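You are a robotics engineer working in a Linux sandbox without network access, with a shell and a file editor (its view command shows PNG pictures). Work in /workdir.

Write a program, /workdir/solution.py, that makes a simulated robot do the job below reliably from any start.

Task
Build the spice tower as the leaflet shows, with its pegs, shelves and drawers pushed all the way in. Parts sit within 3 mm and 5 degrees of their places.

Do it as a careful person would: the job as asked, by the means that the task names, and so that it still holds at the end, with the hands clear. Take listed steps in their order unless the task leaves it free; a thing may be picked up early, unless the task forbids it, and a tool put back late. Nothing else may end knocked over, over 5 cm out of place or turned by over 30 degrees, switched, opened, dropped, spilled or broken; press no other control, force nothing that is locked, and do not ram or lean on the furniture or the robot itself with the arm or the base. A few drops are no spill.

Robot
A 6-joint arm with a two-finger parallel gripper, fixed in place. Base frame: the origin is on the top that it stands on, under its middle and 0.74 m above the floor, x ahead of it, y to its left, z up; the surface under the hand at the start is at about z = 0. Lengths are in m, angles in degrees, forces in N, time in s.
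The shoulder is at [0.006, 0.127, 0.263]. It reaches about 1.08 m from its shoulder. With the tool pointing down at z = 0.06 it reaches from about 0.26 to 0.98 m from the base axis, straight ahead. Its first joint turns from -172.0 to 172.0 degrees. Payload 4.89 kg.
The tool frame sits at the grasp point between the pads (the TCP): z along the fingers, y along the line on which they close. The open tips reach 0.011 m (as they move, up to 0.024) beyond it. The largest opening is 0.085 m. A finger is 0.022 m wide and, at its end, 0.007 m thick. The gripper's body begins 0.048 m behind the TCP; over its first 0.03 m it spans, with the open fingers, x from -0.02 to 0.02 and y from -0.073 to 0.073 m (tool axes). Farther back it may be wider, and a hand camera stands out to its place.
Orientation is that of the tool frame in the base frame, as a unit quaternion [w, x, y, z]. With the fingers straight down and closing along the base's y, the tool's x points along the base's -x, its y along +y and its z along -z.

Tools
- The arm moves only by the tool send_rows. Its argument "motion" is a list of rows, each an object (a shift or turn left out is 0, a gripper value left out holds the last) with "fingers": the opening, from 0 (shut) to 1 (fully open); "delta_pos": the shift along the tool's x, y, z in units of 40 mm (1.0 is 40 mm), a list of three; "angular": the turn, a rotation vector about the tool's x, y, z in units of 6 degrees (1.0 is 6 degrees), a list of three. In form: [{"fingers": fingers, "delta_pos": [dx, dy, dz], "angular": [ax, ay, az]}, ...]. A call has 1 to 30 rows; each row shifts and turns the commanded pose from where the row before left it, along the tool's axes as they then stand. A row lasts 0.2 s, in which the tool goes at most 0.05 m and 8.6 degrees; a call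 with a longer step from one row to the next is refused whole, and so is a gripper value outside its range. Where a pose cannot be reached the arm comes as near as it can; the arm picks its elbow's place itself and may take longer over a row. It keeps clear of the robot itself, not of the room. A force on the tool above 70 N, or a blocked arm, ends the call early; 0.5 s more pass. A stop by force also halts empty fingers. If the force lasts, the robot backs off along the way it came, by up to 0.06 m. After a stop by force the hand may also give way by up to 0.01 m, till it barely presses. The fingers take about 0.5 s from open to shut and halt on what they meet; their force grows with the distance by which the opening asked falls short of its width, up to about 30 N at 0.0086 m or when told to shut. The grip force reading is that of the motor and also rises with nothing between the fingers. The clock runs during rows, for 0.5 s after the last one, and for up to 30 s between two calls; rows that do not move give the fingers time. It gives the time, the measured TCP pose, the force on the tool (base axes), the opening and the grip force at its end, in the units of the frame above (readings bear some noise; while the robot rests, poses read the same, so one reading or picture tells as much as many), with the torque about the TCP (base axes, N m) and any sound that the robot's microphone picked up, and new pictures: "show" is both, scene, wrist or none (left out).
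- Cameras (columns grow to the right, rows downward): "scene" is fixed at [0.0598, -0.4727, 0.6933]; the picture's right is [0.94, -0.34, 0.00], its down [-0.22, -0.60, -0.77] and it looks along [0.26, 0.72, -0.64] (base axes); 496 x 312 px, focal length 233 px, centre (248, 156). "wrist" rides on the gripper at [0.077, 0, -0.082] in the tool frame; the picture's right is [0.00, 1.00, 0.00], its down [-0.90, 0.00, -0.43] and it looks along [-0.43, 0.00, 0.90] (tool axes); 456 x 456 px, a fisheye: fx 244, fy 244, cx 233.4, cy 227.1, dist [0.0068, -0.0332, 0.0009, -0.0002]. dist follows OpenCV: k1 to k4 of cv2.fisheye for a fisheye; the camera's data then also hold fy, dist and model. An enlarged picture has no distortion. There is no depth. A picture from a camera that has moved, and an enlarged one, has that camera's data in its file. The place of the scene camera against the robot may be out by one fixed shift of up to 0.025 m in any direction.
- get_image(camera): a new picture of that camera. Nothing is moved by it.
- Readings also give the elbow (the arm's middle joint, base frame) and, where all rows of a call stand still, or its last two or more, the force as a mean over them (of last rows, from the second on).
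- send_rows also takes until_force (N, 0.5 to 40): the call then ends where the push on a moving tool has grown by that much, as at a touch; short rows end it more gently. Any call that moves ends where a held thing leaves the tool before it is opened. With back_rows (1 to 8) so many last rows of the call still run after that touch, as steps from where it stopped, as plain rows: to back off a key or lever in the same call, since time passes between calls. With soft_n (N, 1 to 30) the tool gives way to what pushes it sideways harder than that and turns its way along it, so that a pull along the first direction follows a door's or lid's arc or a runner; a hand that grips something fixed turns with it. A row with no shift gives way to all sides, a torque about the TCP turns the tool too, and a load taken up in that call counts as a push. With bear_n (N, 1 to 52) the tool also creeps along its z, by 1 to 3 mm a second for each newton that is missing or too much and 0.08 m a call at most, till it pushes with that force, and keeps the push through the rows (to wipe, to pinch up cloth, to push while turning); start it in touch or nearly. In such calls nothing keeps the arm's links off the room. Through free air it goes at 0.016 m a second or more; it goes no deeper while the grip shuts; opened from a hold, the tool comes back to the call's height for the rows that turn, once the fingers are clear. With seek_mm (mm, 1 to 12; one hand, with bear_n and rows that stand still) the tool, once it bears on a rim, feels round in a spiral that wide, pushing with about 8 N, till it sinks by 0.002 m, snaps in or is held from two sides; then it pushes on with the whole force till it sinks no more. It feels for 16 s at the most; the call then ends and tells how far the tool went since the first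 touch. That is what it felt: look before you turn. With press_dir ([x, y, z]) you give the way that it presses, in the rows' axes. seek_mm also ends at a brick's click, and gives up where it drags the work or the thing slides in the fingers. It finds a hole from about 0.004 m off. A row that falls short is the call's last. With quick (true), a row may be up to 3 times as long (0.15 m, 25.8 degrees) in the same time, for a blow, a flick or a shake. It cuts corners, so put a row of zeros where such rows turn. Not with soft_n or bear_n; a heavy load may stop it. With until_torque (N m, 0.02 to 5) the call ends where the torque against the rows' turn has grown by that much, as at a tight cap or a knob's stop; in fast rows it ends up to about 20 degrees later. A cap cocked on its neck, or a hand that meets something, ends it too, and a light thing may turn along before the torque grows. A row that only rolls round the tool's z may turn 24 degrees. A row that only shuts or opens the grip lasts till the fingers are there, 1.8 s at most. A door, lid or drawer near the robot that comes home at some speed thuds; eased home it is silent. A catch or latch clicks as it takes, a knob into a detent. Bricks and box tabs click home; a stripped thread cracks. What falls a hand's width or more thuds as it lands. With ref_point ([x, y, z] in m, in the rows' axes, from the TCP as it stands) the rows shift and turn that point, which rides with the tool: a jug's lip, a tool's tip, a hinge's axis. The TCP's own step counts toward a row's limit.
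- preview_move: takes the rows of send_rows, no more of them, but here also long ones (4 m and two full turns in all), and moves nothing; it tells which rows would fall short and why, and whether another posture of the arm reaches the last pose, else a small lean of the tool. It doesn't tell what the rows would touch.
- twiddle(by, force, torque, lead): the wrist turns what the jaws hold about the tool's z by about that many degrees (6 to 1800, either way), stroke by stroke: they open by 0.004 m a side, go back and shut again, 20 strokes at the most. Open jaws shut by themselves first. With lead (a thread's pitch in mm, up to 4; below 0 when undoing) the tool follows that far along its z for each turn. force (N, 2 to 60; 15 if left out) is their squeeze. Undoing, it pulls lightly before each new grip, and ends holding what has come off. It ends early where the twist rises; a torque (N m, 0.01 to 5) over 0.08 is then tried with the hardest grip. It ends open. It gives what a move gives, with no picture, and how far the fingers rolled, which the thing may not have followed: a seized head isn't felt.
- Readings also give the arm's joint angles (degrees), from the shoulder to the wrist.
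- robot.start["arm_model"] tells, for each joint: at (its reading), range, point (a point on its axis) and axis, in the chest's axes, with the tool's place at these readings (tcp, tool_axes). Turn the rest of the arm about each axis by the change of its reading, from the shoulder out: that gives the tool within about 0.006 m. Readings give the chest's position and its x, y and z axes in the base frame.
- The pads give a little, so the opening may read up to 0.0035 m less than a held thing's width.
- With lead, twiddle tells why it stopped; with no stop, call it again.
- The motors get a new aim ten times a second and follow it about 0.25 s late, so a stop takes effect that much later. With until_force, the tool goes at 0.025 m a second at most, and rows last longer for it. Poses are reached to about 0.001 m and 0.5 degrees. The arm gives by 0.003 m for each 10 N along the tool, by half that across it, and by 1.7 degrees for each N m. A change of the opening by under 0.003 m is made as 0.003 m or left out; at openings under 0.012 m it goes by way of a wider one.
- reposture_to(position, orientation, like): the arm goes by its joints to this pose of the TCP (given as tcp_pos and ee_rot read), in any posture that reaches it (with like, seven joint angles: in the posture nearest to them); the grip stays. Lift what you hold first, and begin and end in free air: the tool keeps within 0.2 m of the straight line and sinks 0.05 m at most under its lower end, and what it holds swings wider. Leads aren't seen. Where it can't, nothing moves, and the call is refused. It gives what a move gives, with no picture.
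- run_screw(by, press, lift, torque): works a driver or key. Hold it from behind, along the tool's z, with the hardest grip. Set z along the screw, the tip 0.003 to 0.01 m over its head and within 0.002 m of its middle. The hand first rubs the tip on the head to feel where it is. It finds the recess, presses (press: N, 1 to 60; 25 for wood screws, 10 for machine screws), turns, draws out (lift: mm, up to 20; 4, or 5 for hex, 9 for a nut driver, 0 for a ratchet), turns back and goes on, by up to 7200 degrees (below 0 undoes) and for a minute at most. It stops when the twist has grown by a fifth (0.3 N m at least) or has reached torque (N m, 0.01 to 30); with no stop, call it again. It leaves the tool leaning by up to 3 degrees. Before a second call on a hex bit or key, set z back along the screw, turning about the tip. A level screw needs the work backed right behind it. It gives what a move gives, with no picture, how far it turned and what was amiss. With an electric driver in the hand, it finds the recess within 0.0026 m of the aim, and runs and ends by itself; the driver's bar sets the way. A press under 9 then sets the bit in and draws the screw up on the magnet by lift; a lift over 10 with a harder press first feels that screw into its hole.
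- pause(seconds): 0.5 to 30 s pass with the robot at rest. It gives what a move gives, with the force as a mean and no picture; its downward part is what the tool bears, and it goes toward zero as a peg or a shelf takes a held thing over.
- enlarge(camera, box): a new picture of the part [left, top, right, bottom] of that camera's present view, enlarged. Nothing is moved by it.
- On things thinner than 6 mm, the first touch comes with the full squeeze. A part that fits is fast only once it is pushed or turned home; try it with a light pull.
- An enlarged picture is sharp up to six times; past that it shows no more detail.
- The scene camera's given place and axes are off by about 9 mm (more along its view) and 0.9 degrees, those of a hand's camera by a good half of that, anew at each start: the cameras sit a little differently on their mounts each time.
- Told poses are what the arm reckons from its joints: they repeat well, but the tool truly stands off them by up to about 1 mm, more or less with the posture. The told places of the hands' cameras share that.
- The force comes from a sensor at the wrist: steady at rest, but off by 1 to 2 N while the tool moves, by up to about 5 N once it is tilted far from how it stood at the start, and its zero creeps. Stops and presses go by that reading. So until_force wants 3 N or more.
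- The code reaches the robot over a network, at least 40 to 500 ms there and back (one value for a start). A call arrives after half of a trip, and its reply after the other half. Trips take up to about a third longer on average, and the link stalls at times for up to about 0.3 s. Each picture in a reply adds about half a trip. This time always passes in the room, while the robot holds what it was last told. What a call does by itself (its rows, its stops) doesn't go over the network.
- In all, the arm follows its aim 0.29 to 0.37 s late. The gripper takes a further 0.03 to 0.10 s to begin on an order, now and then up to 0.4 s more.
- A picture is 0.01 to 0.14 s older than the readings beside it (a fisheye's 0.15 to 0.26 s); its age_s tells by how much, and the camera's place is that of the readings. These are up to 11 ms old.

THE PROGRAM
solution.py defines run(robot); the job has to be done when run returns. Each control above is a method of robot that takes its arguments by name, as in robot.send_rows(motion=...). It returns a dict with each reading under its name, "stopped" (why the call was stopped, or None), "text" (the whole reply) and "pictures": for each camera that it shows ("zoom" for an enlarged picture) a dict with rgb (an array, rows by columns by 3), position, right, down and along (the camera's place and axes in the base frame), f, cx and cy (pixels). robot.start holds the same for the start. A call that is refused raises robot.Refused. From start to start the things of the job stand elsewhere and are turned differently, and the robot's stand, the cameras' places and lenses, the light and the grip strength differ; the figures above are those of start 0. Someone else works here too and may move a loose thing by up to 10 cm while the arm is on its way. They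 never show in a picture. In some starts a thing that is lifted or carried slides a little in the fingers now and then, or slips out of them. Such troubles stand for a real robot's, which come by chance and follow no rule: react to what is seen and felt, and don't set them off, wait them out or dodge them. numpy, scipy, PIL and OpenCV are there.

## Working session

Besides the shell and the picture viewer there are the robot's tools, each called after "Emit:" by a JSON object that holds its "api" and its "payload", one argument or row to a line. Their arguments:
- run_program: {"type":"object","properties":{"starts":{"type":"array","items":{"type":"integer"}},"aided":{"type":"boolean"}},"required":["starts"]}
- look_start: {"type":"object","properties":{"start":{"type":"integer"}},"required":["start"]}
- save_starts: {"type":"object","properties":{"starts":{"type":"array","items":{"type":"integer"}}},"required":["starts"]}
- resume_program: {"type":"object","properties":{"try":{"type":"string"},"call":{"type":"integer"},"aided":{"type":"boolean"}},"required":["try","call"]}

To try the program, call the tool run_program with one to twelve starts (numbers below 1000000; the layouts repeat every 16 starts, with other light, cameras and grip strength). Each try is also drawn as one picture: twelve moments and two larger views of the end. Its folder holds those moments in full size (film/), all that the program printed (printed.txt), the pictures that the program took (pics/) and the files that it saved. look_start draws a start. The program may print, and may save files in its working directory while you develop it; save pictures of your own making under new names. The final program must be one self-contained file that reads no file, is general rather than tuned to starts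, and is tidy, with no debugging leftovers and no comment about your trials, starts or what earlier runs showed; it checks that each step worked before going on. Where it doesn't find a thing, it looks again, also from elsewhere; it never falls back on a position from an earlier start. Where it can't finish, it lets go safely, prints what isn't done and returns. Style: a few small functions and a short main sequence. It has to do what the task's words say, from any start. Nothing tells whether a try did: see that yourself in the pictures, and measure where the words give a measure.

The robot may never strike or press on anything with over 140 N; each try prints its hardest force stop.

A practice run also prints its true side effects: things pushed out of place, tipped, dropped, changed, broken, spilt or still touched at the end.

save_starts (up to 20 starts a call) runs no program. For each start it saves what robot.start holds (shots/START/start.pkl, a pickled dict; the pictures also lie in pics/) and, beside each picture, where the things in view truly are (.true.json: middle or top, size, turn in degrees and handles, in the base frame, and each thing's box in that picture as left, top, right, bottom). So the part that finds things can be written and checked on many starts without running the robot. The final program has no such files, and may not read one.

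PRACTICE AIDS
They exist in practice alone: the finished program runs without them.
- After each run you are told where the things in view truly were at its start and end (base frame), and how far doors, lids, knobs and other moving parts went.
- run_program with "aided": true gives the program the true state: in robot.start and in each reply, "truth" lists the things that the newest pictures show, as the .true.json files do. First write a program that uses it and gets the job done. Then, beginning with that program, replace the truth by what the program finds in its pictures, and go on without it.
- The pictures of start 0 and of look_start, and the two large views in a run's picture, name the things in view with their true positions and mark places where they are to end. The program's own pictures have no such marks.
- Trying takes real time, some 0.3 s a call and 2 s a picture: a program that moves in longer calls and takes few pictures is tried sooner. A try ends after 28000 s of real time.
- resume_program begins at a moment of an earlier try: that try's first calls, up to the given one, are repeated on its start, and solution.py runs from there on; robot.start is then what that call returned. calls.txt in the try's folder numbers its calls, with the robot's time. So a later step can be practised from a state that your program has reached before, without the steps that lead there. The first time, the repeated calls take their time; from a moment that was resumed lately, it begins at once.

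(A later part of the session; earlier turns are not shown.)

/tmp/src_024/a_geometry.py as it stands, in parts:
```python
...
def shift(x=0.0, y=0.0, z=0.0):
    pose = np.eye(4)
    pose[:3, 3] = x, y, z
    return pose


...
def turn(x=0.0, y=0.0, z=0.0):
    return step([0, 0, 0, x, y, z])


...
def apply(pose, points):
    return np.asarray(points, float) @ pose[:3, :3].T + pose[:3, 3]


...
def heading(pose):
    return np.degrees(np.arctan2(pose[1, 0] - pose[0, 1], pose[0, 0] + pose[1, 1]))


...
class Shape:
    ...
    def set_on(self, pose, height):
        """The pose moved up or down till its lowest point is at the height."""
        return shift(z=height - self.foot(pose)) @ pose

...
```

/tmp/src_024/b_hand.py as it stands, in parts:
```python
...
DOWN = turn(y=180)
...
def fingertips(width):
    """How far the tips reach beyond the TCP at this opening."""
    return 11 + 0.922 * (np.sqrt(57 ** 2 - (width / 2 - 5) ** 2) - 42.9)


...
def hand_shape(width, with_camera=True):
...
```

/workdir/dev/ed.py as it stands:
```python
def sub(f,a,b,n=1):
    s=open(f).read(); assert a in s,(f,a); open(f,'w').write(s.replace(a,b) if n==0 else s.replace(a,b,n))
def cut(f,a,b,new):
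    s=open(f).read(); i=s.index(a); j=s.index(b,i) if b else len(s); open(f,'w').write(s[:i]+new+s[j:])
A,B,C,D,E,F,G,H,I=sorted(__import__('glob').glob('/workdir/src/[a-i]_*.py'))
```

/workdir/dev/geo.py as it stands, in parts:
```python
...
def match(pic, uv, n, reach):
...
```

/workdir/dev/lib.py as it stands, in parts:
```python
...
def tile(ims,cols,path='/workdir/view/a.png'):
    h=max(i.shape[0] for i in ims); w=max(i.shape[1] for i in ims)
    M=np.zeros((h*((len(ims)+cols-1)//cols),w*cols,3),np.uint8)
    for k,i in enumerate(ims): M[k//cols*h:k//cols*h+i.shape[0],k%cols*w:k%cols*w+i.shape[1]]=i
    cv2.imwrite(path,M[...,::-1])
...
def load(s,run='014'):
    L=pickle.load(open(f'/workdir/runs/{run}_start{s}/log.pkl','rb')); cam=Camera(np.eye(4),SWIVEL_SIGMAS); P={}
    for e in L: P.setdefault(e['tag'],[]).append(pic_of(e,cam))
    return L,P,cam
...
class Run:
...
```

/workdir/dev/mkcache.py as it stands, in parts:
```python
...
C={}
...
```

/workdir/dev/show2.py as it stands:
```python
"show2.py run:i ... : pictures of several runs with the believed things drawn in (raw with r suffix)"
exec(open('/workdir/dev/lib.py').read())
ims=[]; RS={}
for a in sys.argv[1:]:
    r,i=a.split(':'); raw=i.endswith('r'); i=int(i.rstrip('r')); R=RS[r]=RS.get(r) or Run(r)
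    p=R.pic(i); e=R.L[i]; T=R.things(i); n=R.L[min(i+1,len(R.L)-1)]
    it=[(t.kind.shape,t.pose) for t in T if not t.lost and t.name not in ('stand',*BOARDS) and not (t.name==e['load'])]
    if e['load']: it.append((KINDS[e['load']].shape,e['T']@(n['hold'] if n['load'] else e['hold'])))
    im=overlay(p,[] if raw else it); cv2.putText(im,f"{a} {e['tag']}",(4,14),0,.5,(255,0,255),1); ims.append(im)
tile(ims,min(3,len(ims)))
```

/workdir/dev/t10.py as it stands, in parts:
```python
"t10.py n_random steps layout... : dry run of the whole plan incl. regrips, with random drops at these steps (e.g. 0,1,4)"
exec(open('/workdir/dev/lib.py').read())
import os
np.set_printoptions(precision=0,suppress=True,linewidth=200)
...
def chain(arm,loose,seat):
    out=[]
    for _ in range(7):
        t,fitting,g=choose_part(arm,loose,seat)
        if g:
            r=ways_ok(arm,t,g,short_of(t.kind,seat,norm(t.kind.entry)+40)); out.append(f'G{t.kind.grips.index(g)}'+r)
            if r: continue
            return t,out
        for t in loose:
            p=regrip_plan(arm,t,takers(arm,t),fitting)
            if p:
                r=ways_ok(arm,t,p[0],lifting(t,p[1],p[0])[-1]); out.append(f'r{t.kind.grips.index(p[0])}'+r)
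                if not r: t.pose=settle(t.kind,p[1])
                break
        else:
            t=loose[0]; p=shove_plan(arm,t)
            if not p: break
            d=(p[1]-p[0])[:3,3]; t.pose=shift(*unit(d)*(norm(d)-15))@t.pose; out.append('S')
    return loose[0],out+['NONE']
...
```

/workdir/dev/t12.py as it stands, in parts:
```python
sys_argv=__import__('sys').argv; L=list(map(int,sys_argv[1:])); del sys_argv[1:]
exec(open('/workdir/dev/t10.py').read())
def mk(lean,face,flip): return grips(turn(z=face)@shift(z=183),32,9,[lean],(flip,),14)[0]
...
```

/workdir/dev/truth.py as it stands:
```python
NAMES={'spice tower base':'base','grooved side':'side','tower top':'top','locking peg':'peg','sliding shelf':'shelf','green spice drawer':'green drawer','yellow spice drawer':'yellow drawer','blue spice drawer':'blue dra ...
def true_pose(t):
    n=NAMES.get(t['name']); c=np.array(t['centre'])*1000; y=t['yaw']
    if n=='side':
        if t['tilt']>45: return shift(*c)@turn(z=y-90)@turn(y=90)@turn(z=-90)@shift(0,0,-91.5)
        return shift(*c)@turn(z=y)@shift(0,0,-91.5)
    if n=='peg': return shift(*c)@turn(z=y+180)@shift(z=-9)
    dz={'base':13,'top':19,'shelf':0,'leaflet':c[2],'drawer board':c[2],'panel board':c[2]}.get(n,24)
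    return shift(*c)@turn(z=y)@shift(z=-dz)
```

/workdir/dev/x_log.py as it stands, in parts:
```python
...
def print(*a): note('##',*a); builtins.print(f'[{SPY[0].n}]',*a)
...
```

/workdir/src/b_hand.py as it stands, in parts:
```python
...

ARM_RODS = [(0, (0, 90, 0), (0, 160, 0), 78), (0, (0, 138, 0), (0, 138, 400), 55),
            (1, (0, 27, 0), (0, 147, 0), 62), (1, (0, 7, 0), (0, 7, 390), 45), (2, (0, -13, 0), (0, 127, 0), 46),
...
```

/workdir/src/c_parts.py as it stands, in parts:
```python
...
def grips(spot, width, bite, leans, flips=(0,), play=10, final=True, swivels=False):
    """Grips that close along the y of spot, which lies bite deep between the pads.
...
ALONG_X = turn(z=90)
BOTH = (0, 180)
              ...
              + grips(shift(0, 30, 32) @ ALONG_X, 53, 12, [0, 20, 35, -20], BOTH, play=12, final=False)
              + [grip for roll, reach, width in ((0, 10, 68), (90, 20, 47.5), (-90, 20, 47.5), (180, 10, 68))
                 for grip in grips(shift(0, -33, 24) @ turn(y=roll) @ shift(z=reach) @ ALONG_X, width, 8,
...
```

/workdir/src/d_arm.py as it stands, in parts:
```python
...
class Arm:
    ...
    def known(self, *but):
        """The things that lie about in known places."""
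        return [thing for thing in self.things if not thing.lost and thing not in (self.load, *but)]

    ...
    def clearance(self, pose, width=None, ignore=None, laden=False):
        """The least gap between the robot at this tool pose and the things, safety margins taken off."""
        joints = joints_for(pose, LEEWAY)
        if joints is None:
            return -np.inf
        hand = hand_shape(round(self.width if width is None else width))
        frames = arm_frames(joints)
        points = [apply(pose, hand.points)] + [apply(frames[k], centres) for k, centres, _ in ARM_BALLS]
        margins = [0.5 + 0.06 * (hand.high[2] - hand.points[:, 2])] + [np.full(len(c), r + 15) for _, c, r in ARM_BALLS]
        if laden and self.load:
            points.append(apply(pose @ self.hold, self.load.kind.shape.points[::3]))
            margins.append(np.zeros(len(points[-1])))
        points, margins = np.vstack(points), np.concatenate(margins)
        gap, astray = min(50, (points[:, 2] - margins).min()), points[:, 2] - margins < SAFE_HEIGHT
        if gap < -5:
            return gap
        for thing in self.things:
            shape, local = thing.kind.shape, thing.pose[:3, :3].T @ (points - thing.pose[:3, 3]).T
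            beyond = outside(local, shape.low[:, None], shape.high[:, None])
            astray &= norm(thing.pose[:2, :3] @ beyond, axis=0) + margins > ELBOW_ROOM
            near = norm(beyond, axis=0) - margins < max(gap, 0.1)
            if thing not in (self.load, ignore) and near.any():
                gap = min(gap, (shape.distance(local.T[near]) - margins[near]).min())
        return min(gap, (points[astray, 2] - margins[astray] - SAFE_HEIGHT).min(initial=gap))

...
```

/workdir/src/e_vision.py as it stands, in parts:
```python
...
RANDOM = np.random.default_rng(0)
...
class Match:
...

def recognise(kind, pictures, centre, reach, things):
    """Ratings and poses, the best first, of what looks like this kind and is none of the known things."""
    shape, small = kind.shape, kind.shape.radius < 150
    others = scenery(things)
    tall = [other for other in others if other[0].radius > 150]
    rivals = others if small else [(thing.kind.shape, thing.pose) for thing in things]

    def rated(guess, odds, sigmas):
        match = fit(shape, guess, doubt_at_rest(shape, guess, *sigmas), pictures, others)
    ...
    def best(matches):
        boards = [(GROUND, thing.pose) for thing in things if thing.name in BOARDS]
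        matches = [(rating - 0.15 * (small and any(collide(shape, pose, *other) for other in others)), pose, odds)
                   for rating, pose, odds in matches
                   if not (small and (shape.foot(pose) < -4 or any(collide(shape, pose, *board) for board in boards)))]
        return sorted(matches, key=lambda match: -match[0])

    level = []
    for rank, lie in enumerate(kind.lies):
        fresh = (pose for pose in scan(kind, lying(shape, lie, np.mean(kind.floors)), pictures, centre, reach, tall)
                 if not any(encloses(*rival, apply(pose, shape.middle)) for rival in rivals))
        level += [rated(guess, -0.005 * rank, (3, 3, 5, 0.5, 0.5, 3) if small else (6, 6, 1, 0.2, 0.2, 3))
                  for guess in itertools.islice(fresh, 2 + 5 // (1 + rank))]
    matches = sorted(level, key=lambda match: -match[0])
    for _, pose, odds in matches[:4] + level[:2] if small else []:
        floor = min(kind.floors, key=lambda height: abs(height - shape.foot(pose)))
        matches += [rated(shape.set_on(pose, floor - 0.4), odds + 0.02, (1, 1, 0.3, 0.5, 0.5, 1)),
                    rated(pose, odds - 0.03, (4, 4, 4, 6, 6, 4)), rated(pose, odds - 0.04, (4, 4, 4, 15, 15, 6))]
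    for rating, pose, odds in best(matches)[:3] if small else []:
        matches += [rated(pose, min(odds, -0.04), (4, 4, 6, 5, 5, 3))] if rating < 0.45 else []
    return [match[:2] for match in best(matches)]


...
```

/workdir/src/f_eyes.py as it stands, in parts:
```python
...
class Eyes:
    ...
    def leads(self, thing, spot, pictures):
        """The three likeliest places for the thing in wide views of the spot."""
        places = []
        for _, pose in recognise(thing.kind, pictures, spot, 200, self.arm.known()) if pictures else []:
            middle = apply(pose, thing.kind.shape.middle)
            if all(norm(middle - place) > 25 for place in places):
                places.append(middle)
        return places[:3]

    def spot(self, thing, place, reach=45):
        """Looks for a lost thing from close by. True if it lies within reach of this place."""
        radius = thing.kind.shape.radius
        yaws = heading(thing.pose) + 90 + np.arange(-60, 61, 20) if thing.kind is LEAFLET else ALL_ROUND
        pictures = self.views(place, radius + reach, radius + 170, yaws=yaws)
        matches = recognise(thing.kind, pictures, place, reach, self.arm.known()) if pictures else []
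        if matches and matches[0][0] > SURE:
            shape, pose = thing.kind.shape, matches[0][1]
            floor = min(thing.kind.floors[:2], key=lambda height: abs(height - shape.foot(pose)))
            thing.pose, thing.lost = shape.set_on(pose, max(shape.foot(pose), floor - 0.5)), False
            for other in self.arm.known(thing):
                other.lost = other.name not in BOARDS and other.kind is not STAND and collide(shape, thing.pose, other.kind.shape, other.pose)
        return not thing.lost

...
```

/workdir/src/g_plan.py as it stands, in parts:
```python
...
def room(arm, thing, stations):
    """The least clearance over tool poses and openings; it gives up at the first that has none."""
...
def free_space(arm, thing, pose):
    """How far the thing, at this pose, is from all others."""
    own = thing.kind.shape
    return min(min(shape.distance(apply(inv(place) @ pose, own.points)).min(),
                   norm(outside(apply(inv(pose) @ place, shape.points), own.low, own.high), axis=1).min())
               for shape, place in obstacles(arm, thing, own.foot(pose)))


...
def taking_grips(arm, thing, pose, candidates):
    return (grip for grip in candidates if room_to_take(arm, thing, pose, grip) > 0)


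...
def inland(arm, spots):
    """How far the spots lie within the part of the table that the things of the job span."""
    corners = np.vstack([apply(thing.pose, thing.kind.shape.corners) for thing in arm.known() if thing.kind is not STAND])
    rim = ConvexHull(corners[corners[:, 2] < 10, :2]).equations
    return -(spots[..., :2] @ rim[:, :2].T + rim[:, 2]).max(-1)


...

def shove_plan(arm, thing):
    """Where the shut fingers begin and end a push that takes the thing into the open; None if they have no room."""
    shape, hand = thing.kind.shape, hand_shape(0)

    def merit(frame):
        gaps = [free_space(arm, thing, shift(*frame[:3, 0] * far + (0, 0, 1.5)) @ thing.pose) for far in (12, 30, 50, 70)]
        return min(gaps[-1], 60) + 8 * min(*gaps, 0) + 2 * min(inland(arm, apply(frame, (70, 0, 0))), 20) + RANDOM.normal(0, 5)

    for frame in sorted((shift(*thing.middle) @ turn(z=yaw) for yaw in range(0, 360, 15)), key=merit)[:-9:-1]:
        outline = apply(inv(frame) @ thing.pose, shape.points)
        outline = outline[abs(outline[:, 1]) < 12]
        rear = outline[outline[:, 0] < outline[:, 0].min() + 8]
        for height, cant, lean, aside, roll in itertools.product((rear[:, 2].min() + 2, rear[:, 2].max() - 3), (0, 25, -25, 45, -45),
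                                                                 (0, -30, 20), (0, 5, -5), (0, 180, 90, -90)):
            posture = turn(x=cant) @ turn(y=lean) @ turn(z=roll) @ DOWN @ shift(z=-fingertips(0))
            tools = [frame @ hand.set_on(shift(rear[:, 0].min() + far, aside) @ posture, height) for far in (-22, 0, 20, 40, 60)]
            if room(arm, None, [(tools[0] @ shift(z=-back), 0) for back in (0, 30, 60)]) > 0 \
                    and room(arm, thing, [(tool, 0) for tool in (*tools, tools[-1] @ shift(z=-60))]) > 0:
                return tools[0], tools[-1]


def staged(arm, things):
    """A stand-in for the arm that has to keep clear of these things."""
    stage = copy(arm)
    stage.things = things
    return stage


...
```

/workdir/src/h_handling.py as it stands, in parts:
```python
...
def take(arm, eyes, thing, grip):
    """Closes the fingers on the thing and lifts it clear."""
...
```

```bash
cd /workdir && cat dev/x_drop.py dev/mkcache.py; head -c 600 dev/x_cache.py; tail -n 22 dev/x_cache.py | cut -c1-220; grep -H -B8 "slipped out" runs/02[014]_*/log.txt | grep -v "confirm\|ease\|STEP\|done\|spot" | python3 -c "
import sys,re
t0=None
for l in sys.stdin:
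    m=re.search(r'runs/(\S+?)/log.txt.\[\d+ p\d+ t(\d+)\]\s+(.*)',l)
    if not m: t0=None; continue
    if m[3].startswith('hold') and t0 is None: t0=int(m[2])
    if 'stop' in m[3]: row=m[3][13:24]
    if 'slipped' in m[3]: print(m[1],m[3][16:22],t0 and int(m[2])-t0,row); row=''
"
```

```text
DROPS={'side':1,'top':1,'peg':2,'shelf':1,'green drawer':1,'yellow drawer':0,'blue drawer':1}; DRNG=[None]; DONE=set(); SEED=[0]
_go=Arm.go
def go(arm,way):
    t=arm.load
    if DRNG[0] is None: DRNG[0]=np.random.default_rng(int(abs(np.sum(arm.robot.start['pictures']['scene']['position']))*1e4)+SEED[0])
    if not (t and t not in DONE and DROPS.get(t.name,0)>0 and len(way)>6 and DRNG[0].random()<0.7): return _go(arm,way)
    DROPS[t.name]-=1; DONE.add(t); k=int(DRNG[0].integers(3,min(len(way)-2,22))); rows=way[:k+2]
    ch=[between(a,b).round(4) for a,b in zip([arm.aim,*rows],rows)]
    m=[{'delta_pos':list(c[:3]/40),'angular':list(c[3:]/6)} for c in ch]; m[k]['fingers']=min(1,(arm.width+20)/85)
    arm.reply=arm.robot.send_rows(motion=m); arm.aim=rows[-1]; arm.fingers(0)
    note('## INJECT',t.name,k,len(way),apply(rows[k-1]@arm.hold,t.kind.shape.middle).round())
    arm.release(); t.pose,t.lost=t.kind.shape.set_on(t.pose,0),True
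    raise Setback(f'the {t.name} slipped out of the fingers')
Arm.go=go
"mkcache.py : dev/x_cache.py = survey results of earlier runs, keyed by the scene camera's place"
import pickle,glob,base64,zlib,json
C={}
for d in sorted(glob.glob('/workdir/runs/02[13-9]_start*')+glob.glob('/workdir/runs/03*_start*')):
    try: S=pickle.load(open(d+'/snaps.pkl','rb'))
    except Exception: continue
    s=[s for s in S if s[2].startswith('set_base')]
    if not s or s[0][0]<30: continue
    p=json.load(open(d+'/pics/000_scene.json')); key=tuple(round(float(x),3) for x in (*p['position'],p['f'])); n=int(d.split('start')[1])
    assert C.get(key,(n,))[0]==n
    C[key]=(n,s[0][3])
open('/workdir/dev/x_cache.py','w').write(f'''
import zlib
CACHE=pickle.loads(zlib.decompress(base64.b64decode({base64.b64encode(zlib.compress(pickle.dumps(C)))!r})))
_survey=Job.survey; START=[0]
def survey(j):
    p=j.arm.robot.start['pictures']['scene']; hit=CACHE.get(tuple(round(float(x),3) for x in (*p['position'],p['f'])))
    if not hit: return _survey(j)
    START[0]=hit[0]; aim=j.arm.aim; restore(j,hit[1]); j.arm.aim=aim
    j.arm.slide(shift(z=470-aim[2,3])@aim,200); Job.find_parts=lambda j,b:None; note('cached',hit[0])
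    if j.leaflet_home is not None: j.leaflet.pose=j.leaflet_home; j.leaflet_home=None; j.leaflet.lost=True
Job.survey=survey
''')
print(sorted((v[0],k) for k,v in C.items()))

import zlib
CACHE=pickle.loads(zlib.decompress(base64.b64decode(b'eJzlvXk8Ft3j/28nFG20yFJIKktK2TqDouz7vu9k3/c1u8gWFUqSKEmSNWdEtiJCUYRsyXJZUlnSd67elz6f9/f3u936Pdyfz+P3eF9/3HfOeY15npm5Zs5zzpwRSJYsE0306+OXxMUlDR6UKo+HMpdKww9nM5vQkG3SYOToFg2yXYnSiB2nBf7jmiSLz8ZQuFpZ21u6JOljy8WQu7ga25slyVLEMNi72Tl68RiaOjib89i52bpaGzs7G3slxdAaOpubOti7uDq7mbomJSbFkP9KJsVQ2pv9K5KI/ebQJElik6TwJJUkLlliWTJZsrAkq00x5GauXo7m+IVILE4lRUb8q540hlg0SUFBQeYn9vn1H1ki1ySTSMnAf7VoGhCt67PxuSQ8hiu2kchMjF3MsWZZUVnR4Btntfnfm7YTgxVt2BuY9aYW0gZw/CxOwEHqFTeaYKHq0+PdJ4/bnQ9BCkN5l7FysLL/gR8+Vx7s2J7xai+4Qib5kM4cQeKkurSP6+yF0Z4m6QdEv5yeEV9c/
import zlib
CACHE=pickle.loads(zlib.decompress(base64.b64decode(b'eJzlvXk8Ft3j/28nFG20yFJIKktK2TqDouz7vu9k3/c1u8gWFUqSKEmSNWdEtiJCUYRsyXJZUlnSd67elz6f9/f3u936Pdyfz+P3eF9/3HfOeY15npm5Zs5zzpwRSJYsE0306+OXxMUlDR6UKo+HMpdKww9nM5vQkG3SYO
_survey=Job.survey; START=[0]
def survey(j):
    p=j.arm.robot.start['pictures']['scene']; hit=CACHE.get(tuple(round(float(x),3) for x in (*p['position'],p['f'])))
    if not hit: return _survey(j)
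    START[0]=hit[0]; aim=j.arm.aim; restore(j,hit[1]); j.arm.aim=aim
    j.arm.slide(shift(z=470-aim[2,3])@aim,200); Job.find_parts=lambda j,b:None; note('cached',hit[0])
    if j.leaflet_home is not None: j.leaflet.pose=j.leaflet_home; j.leaflet_home=None; j.leaflet.lost=True
Job.survey=survey
020_start1 side s 3 in row 7: t
020_start14 base s 9 in row 15: 
020_start14 peg sl 4 in row 7: t
020_start8 base s 2 in row 5: t
020_start9 base s 2 in row 7: t
020_start9 base s 11 in row 21: 
020_start9 peg sl None in row 5: t
020_start9 peg sl 4 in row 4: t
021_start14 side s 3 in row 9: t
021_start14 side s 8 in row 9: t
021_start3 peg sl 4 in row 12: 
021_start3 peg sl 9 in row 18: 
021_start3 peg sl 3 in row 5: t
021_start9 peg sl 4 in row 16: 
024_start48 top sl 4 in row 8: t
024_start48 top sl 4 in row 4: t
024_start49 base s None in row 5: t
024_start49 top sl 2 in row 5: t
024_start49 shelf  4 in row 14: 
024_start62 base s 7 in row 6: t
024_start62 peg sl 3 in row 1: t
024_start62 peg sl 29 in row 5: t
```

```bash
cd /workdir && python3 - <<'E'
exec(open('dev/ed.py').read())
cut(G,"def shove_plan(arm, thing):","def staged(",'''def shove_merit(arm, thing, way):
    """How good a push by this shift would be: the thing should stay clear of the others and become easy to take."""
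    gaps = [free_space(arm, thing, shift(*way * share + (0, 0, 1)) @ thing.pose) for share in (0.25, 0.5, 0.75, 1)]
    merit = 2 * min(inland(arm, thing.middle + way), 20) + RANDOM.normal(0, 5)
    if min(gaps) < 0.5:
        return merit + 5 * np.minimum(gaps, 2).sum() - norm(way) - 50
    return merit + min(gaps[-1], 40) + 50 * any(taking_grips(arm, thing, shift(*way) @ thing.pose, thing.kind.grips[::3]))


def shove_plan(arm, thing):
    """Where the shut fingers begin and end a push that takes the thing into the open; None if they have no room."""
    shape, hand = thing.kind.shape, hand_shape(0)
    ways = [turn(z=yaw)[:3, 0] * far for yaw in range(0, 360, 15) for far in (25, 60)]
    for way in sorted(ways, key=lambda way: -shove_merit(arm, thing, way))[:24]:
        frame = shift(*thing.middle) @ turn(z=np.degrees(np.arctan2(way[1], way[0])))
        outline = apply(inv(frame) @ thing.pose, shape.points)
        outline = outline[abs(outline[:, 1]) < 12]
        rear = outline[outline[:, 0] < outline[:, 0].min() + 8]
        for height, cant, lean, roll in itertools.product((rear[:, 2].min() + 2, rear[:, 2].max() - 3), (0, 25, -25, 45, -45),
                                                          (0, -25, 25, -45), (90, -90, 0, 180)):
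            posture = turn(x=cant) @ turn(y=lean) @ turn(z=roll) @ DOWN @ shift(z=-fingertips(0))
            tools = [frame @ hand.set_on(shift(rear[:, 0].min() + far) @ posture, height) for far in np.linspace(-16, norm(way) - 8, 4)]
            if room(arm, None, [(tools[0] @ shift(z=-back), 0) for back in (0, 30, 60)]) > 0 \\
                    and room(arm, thing, [(tool, 0) for tool in (*tools, tools[-1] @ shift(z=-60))]) > 0:
                return tools[0], tools[-1]


''')
sub('dev/t10.py',"(norm(d)-15)","(norm(d)-8)")
sub('dev/mkcache.py',"import pickle,glob,base64,zlib,json","exec(open('/workdir/dev/lib.py').read())\nimport base64,zlib")
sub('dev/mkcache.py',"    C[key]=(n,s[0][3])","    s[0][3].setdefault('gains',Run(d.split('/')[-1]).gains); C[key]=(n,s[0][3])")
sub('dev/mkcache.py',"print(sorted((v[0],k) for k,v in C.items()))","print(sorted(v[0] for k,v in C.items()))")
E
rm -f /tmp/fail_*; time (python3 dev/t10.py 4 6 0 2 6 11 > /tmp/o1 & python3 dev/t10.py 4 6 7 12 15 1 > /tmp/o2; wait); cat /tmp/o1 /tmp/o2 | grep "^ "
```

```text
    sh0@126:SSSSr23G2(13s) sh0@139:SSr3G2 sh0@121:SSr33G2 sh0@126:G2
    sh0@102:SSSSSSSNONE(10s) sh0@154:SSr63G2(12s) sh0@132:SSSSSSSNONE(32s) sh0@133:SSG2
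    sh0@114:SSr23G2(12s) sh0@119:SG2 sh0@180:SSr3G2 sh0@134:SSG2
    sh0@152:G2 sh0@129:Sr3G1 sh0@399:r33G2 sh0@119:SSSSSSSNONE(20s)
    sh0@113:SG2 sh0@131:SSSSSSr14NONE(23s) sh0@136:SSSSSSSNONE(34s) sh0@125:SSSSSSSNONE(14s)
    sh0@114:SSSG2(9s) sh0@128:r33G2 sh0@391:r3G2 sh0@416:G2
    sh0@112:SSSSNONE(16s) sh0@118:G2 sh0@117:SSSSSSSNONE(10s) sh0@104:SSSSSSSNONE
    sh0@116:SSG2 sh0@129:SSG2 sh0@120:SSr3G1 sh0@107:SSG2
real	3m24.824s
user	6m39.979s
sys	0m0.446s
```

```bash
cd /workdir && python3 -c "
exec(open('dev/lib.py').read())
F=sorted(glob.glob('/tmp/fail_*.png')); print(F); tile([cv2.imread(f)[60:330,130:400,::-1] for f in F[:12]],5)"; time (MOVE=1 python3 dev/t10.py 3 7,8,9 0 2 3 5 > /tmp/o1 & MOVE=1 python3 dev/t10.py 3 7,8,9 1 7 12 15 > /tmp/o2; wait); cat /tmp/o1 /tmp/o2 | grep "^ "
```

```text
['/tmp/fail_11_6_3.png', '/tmp/fail_15_6_0.png', '/tmp/fail_15_6_2.png', '/tmp/fail_15_6_3.png', '/tmp/fail_2_6_0.png', '/tmp/fail_2_6_2.png', '/tmp/fail_7_6_1.png', '/tmp/fail_7_6_2.png', '/tmp/fail_7_6_3.png']
    gr0@306:r6G0 gr0@345:r8G0 gr0@278:r2G0 ye0@357:r2G1 ye0@410:G1 ye0@438:G1 bl0@180:G1 bl0@183:r2G1 bl0@129:G0
    gr0@289:r2G0 gr0@289:r2G0 gr0@283:r2G0 ye0@432:SNONE ye0@452:SNONE ye0@436:r28G1 bl0@231:r2G0 bl0@210:G1 bl0@259:G1
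    gr0@270:r2G0 gr0@333:r6G0 gr0@318:r2G0 ye0@232:r2G1 ye0@148:G1 ye0@202:G1 bl0@271:r2G0 bl0@154:G1 bl0@219:r2G0
    gr0@252:G0 gr0@241:G1 gr0@229:r10G0 ye0@417:r12G0 ye0@452:r12G0 ye0@380:G0 bl0@150:G1 bl0@242:G1 bl0@114:G1
    gr0@236:r10G0 gr0@308:G1 gr0@260:G0 ye0@395:G0 ye0@369:G1 ye0@377:G1 bl0@160:G1 bl0@198:G1 bl0@164:G1
    gr0@292:r10G0 gr0@246:r10G0 gr0@258:r2G0 ye0@356:r14G0 ye0@308:G0 ye0@280:G0 bl0@202:G1 bl0@181:G1 bl0@272:r2G0
    gr0@266:G0 gr0@245:G1 gr0@278:G1 ye0@447:r2G0 ye0@407:r2G1 ye0@379:G1 bl0@143:G1 bl0@142:G1 bl0@117:r15G1
    gr0@340:r6G0 gr0@266:r2G0 gr0@233:r10G0 ye0@461:r28G1 ye0@348:r2G0 ye0@410:r14G0 bl0@189:G1 bl0@204:G1 bl0@181:G1
real	2m5.981s
user	3m47.108s
sys	0m0.291s
```

View /workdir/view/a.png

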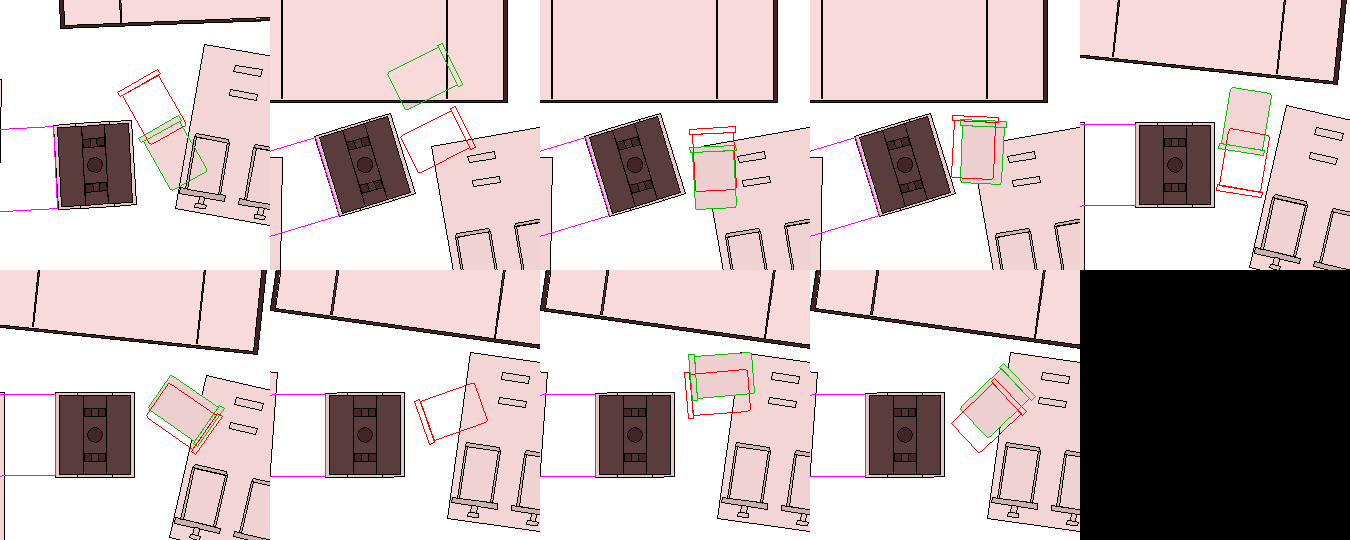

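```bash
cd /workdir && python3 - <<'E'
exec(open('dev/ed.py').read())
sub(B,"(0, (0, 90, 0), (0, 160, 0), 78)","(0, (0, 90, 0), (0, 160, 0), 85)")
sub(D,"np.full(len(c), r + 15)","np.full(len(c), r + 8)")
sub(C,"""              + [grip for roll, reach, width in ((0, 10, 68)""","""              + [grip for x, y, width in ((0, 42, 53), (24.5, 36, 3.3), (-24.5, 36, 3.3), (24.5, -12, 3.3), (-24.5, -12, 3.3))
                 for grip in grips(shift(x, y, 37) @ ALONG_X, width, 6, [38, -38], BOTH, play=12, final=False)]
              + [grip for roll, reach, width in ((0, 10, 68)""")
E
rm -f /tmp/fail_*; time (MOVE=1 python3 dev/t10.py 16 8 2 > /tmp/o1 & MOVE=1 python3 dev/t10.py 10 8 3 0 > /tmp/o2; wait); cat /tmp/o1 /tmp/o2;  python3 -c "
exec(open('dev/lib.py').read())
for f in sorted(glob.glob('/tmp/fail_*.pkl')): print(f,[(p[:3,3].round(),round(heading(p))) for n,p,i in pickle.load(open(f,'rb')) if i])"
```

```text
2 e-pe82 si:G0 si:G2 to:G0 pe:G0 pe:G0 sh:G1 sh:G1 gr:r2G1 ye:r26G0 bl:G0 65 
    ye0@435:r28G1 ye0@439:r26G0 ye0@380:r8G0 ye0@495:NONE ye0@379:r26G0 ye0@427:r36G0 ye0@432:r36G0 ye0@452:r32G1 ye0@436:r26G0 ye0@337:r6G0 ye0@466:r32G1 ye0@440:r28G1 ye0@396:r26G0 ye0@402:r26G0 ye0@440:r28G1 ye0@500:NONE
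3 e-pe41 e-ye16 si:G0 si:G2 to:G0 pe:G0 pe:G0 sh:G1 sh:G1 gr:r2G0 ye:G1 bl:G1 43 
    ye0@360:G1 ye0@370:G1 ye0@427:Sr50G0 ye0@491:NONE ye0@474:SSNONE(10s) ye0@341:r2G0 ye0@384:G1 ye0@354:r2G1 ye0@361:G1 ye0@381:G0
0 e-pe41 e-pe30 si:G0 si:G6 to:G0 pe:G0 pe:G0 sh:G1 sh:G1 gr:r2G0 ye:G1 bl:G1 27 
    ye0@485:r54G0 ye0@441:G0 ye0@357:r2G0 ye0@410:G1 ye0@438:G1 ye0@409:G1 ye0@393:r2G1 ye0@396:G1 ye0@319:r2G0 ye0@448:G1
/tmp/fail_2_8_15.pkl [(array([ 913., -648.,   -0.]), 25)]
/tmp/fail_2_8_3.pkl [(array([ 914., -637.,   -0.]), 25)]
/tmp/fail_3_8_3.pkl [(array([ 911., -633.,   -0.]), -90)]
/tmp/fail_3_8_4.pkl [(array([ 920., -547.,   -0.]), -90)]
real	1m10.924s
user	2m15.181s
sys	0m0.260s
```

```bash
cd /workdir && python3 - <<'E'
exec(open('dev/ed.py').read())
sub(E,"def recognise(",'''def apart(shape, matches):
    """Of the sorted ratings and poses, those that are the best at their place."""
    middles = np.array([apply(match[1], shape.middle) for match in matches])
    return [match for k, match in enumerate(matches) if (norm(middles[:k] - middles[k], axis=1) > 25).all()]


def recognise(''')
sub(E,"for _, pose, odds in matches[:4] + level[:2] if small else []:","for _, pose, odds in matches[:4] + level[:2] + apart(shape, matches)[1:reach // 40] if small else []:")
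sub(E,"for rating, pose, odds in best(matches)[:3] if small else []:","for rating, pose, odds in best(matches)[:3] + apart(shape, best(matches))[1:reach // 60] if small else []:")
cut(F,'''        """The three likeliest places''',"    def spot(",'''        """The likeliest places for the thing in wide views of the spot."""
        matches = recognise(thing.kind, pictures, spot, 200, self.arm.known()) if pictures else []
        return [apply(pose, thing.kind.shape.middle) for _, pose in apart(thing.kind.shape, matches)[:3]]

''')
E
time (python3 dev/wides.py 024_start49 024_start51 024_start52 021_start3 > /tmp/o1 & python3 dev/wides.py 023_start0 023_start29 021_start29 > /tmp/o2; wait); cat /tmp/o1 /tmp/o2; python3 dev/show2.py 024_start49:{211,235} 021_start3:{94,95,102} 023_start29:76
```

```text
024_start49 peg@126 z17 t0 #0 57/30 | she@161 z22 t12 #0 41/23 | she@185 z22 t12 #0 44/33 | she@191 z19 t13 #0 42/20 | she@197 z12 t0 #0 47/23 | she@205 z12 t0 #0 39/25 | she@211 z12 t1 #None 0/35 | she@235 z12 t1 #None 0/26
024_start51 yel@50 z40 t21 #0 31/15
024_start52 yel@150 z32 t0 #0 32/14
021_start3 peg@43 z7 t90 #0 54/24 | peg@94 z7 t90 #None 0/26 | peg@102 z7 t90 #None 0/17
023_start0 sid@34 z11 t92 #0 47/21 | peg@75 z17 t0 #0 64/33 | peg@82 z17 t0 #0 54/25 | peg@91 z11 t90 #0 46/23 | she@160 z20 t10 #0 34/29 | gre@191 z24 t0 #0 45/13 | peg@248 z9 t0 #0 48/32 | peg@256 z9 t0 #0 63/20
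023_start29 sid@27 z22 t90 #0 38/16 | peg@76 z9 t180 #1 46/61 | peg@93 z9 t180 #0 46/31 | peg@108 z7 t90 #0 47/13
021_start29 yel@136 z24 t0 #0 40/18 | yel@146 z32 t0 #0 25/11
real	2m24.964s
user	3m34.218s
sys	0m2.972s
```

View /workdir/view/a.png

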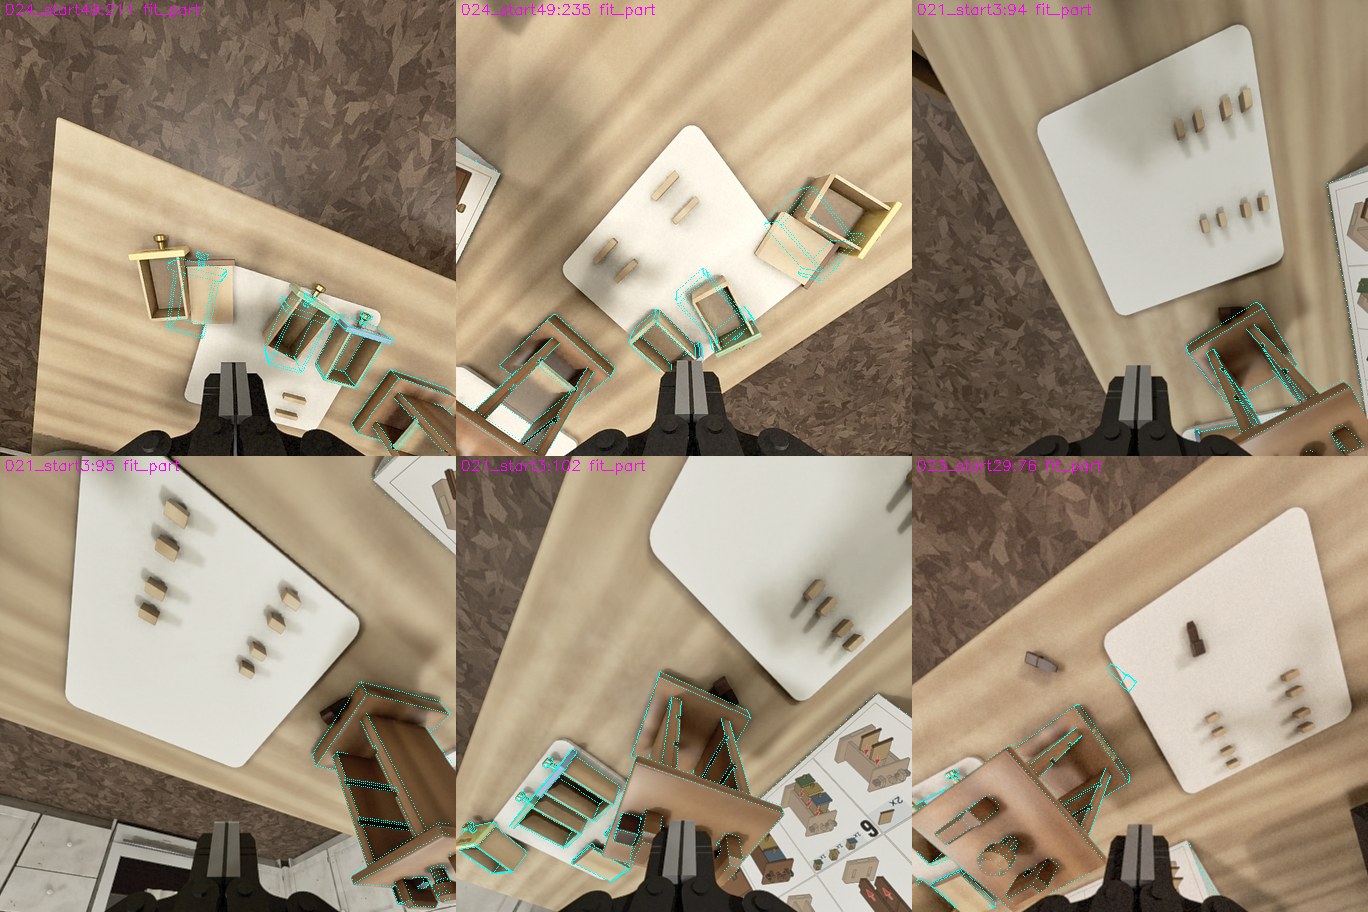

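```bash
cd /workdir; wc -l src/*.py; ls dev runs | head -120
```

```text
  161 src/a_geometry.py
   72 src/b_hand.py
  191 src/c_parts.py
  198 src/d_arm.py
  402 src/e_vision.py
  185 src/f_eyes.py
  239 src/g_plan.py
  130 src/h_handling.py
  232 src/i_job.py
 1810 total
dev:
E5.npy
arm0.py
base0.py
build.sh
bundle.py
e1.py
ed.py
errors.pkl
geo.py
h1.py
h2.py
h3.py
h4.py
h_job_old.py
holds.py
leaf.py
lib.py
lights.py
lights2.py
m.py
meas2.py
measure.py
mkcache.py
mont.py
mounts.pkl
mounts2.pkl
moves.py
r.sh
resume.py
show.py
show2.py
slides.py
snap.py
spots.py
sum.py
surv.py
t1.py
t10.py
t11.py
t12.py
t2.py
t3.py
t4.py
t5.py
t6.py
t7.py
t8.py
t9.py
tints.py
towers.py
truth.py
v1.py
v10.py
v2.py
v3.py
v4.py
v5.py
v6.py
v7.py
v8.py
v9.py
w1.py
w10.py
w11.py
w12.py
w13.py
w14.py
w15.py
w16.py
w2.py
w20.py
w21.py
w22.py
w23.py
w3.py
w4.py
w5.py
w6.py
w7.py
w8.py
w9.py
wides.py
x_cache.py
x_collect.py
x_drop.py
x_layouts.py
x_log.py
x_peg.py
x_phys.py
x_pivot.py
x_settle.py
x_survey.py

runs:
002_start1
003_start5
004_start5
005_start5
006_start5
007_start5
008_start5
009_start0
009_start1
010_start0
010_start1
010_start2
010_start3
011_start20
011_start21
011_start22
011_start23
011_start24
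011_start25
011_start26
011_start27
011_start28
011_start29
011_start30
011_start31
```

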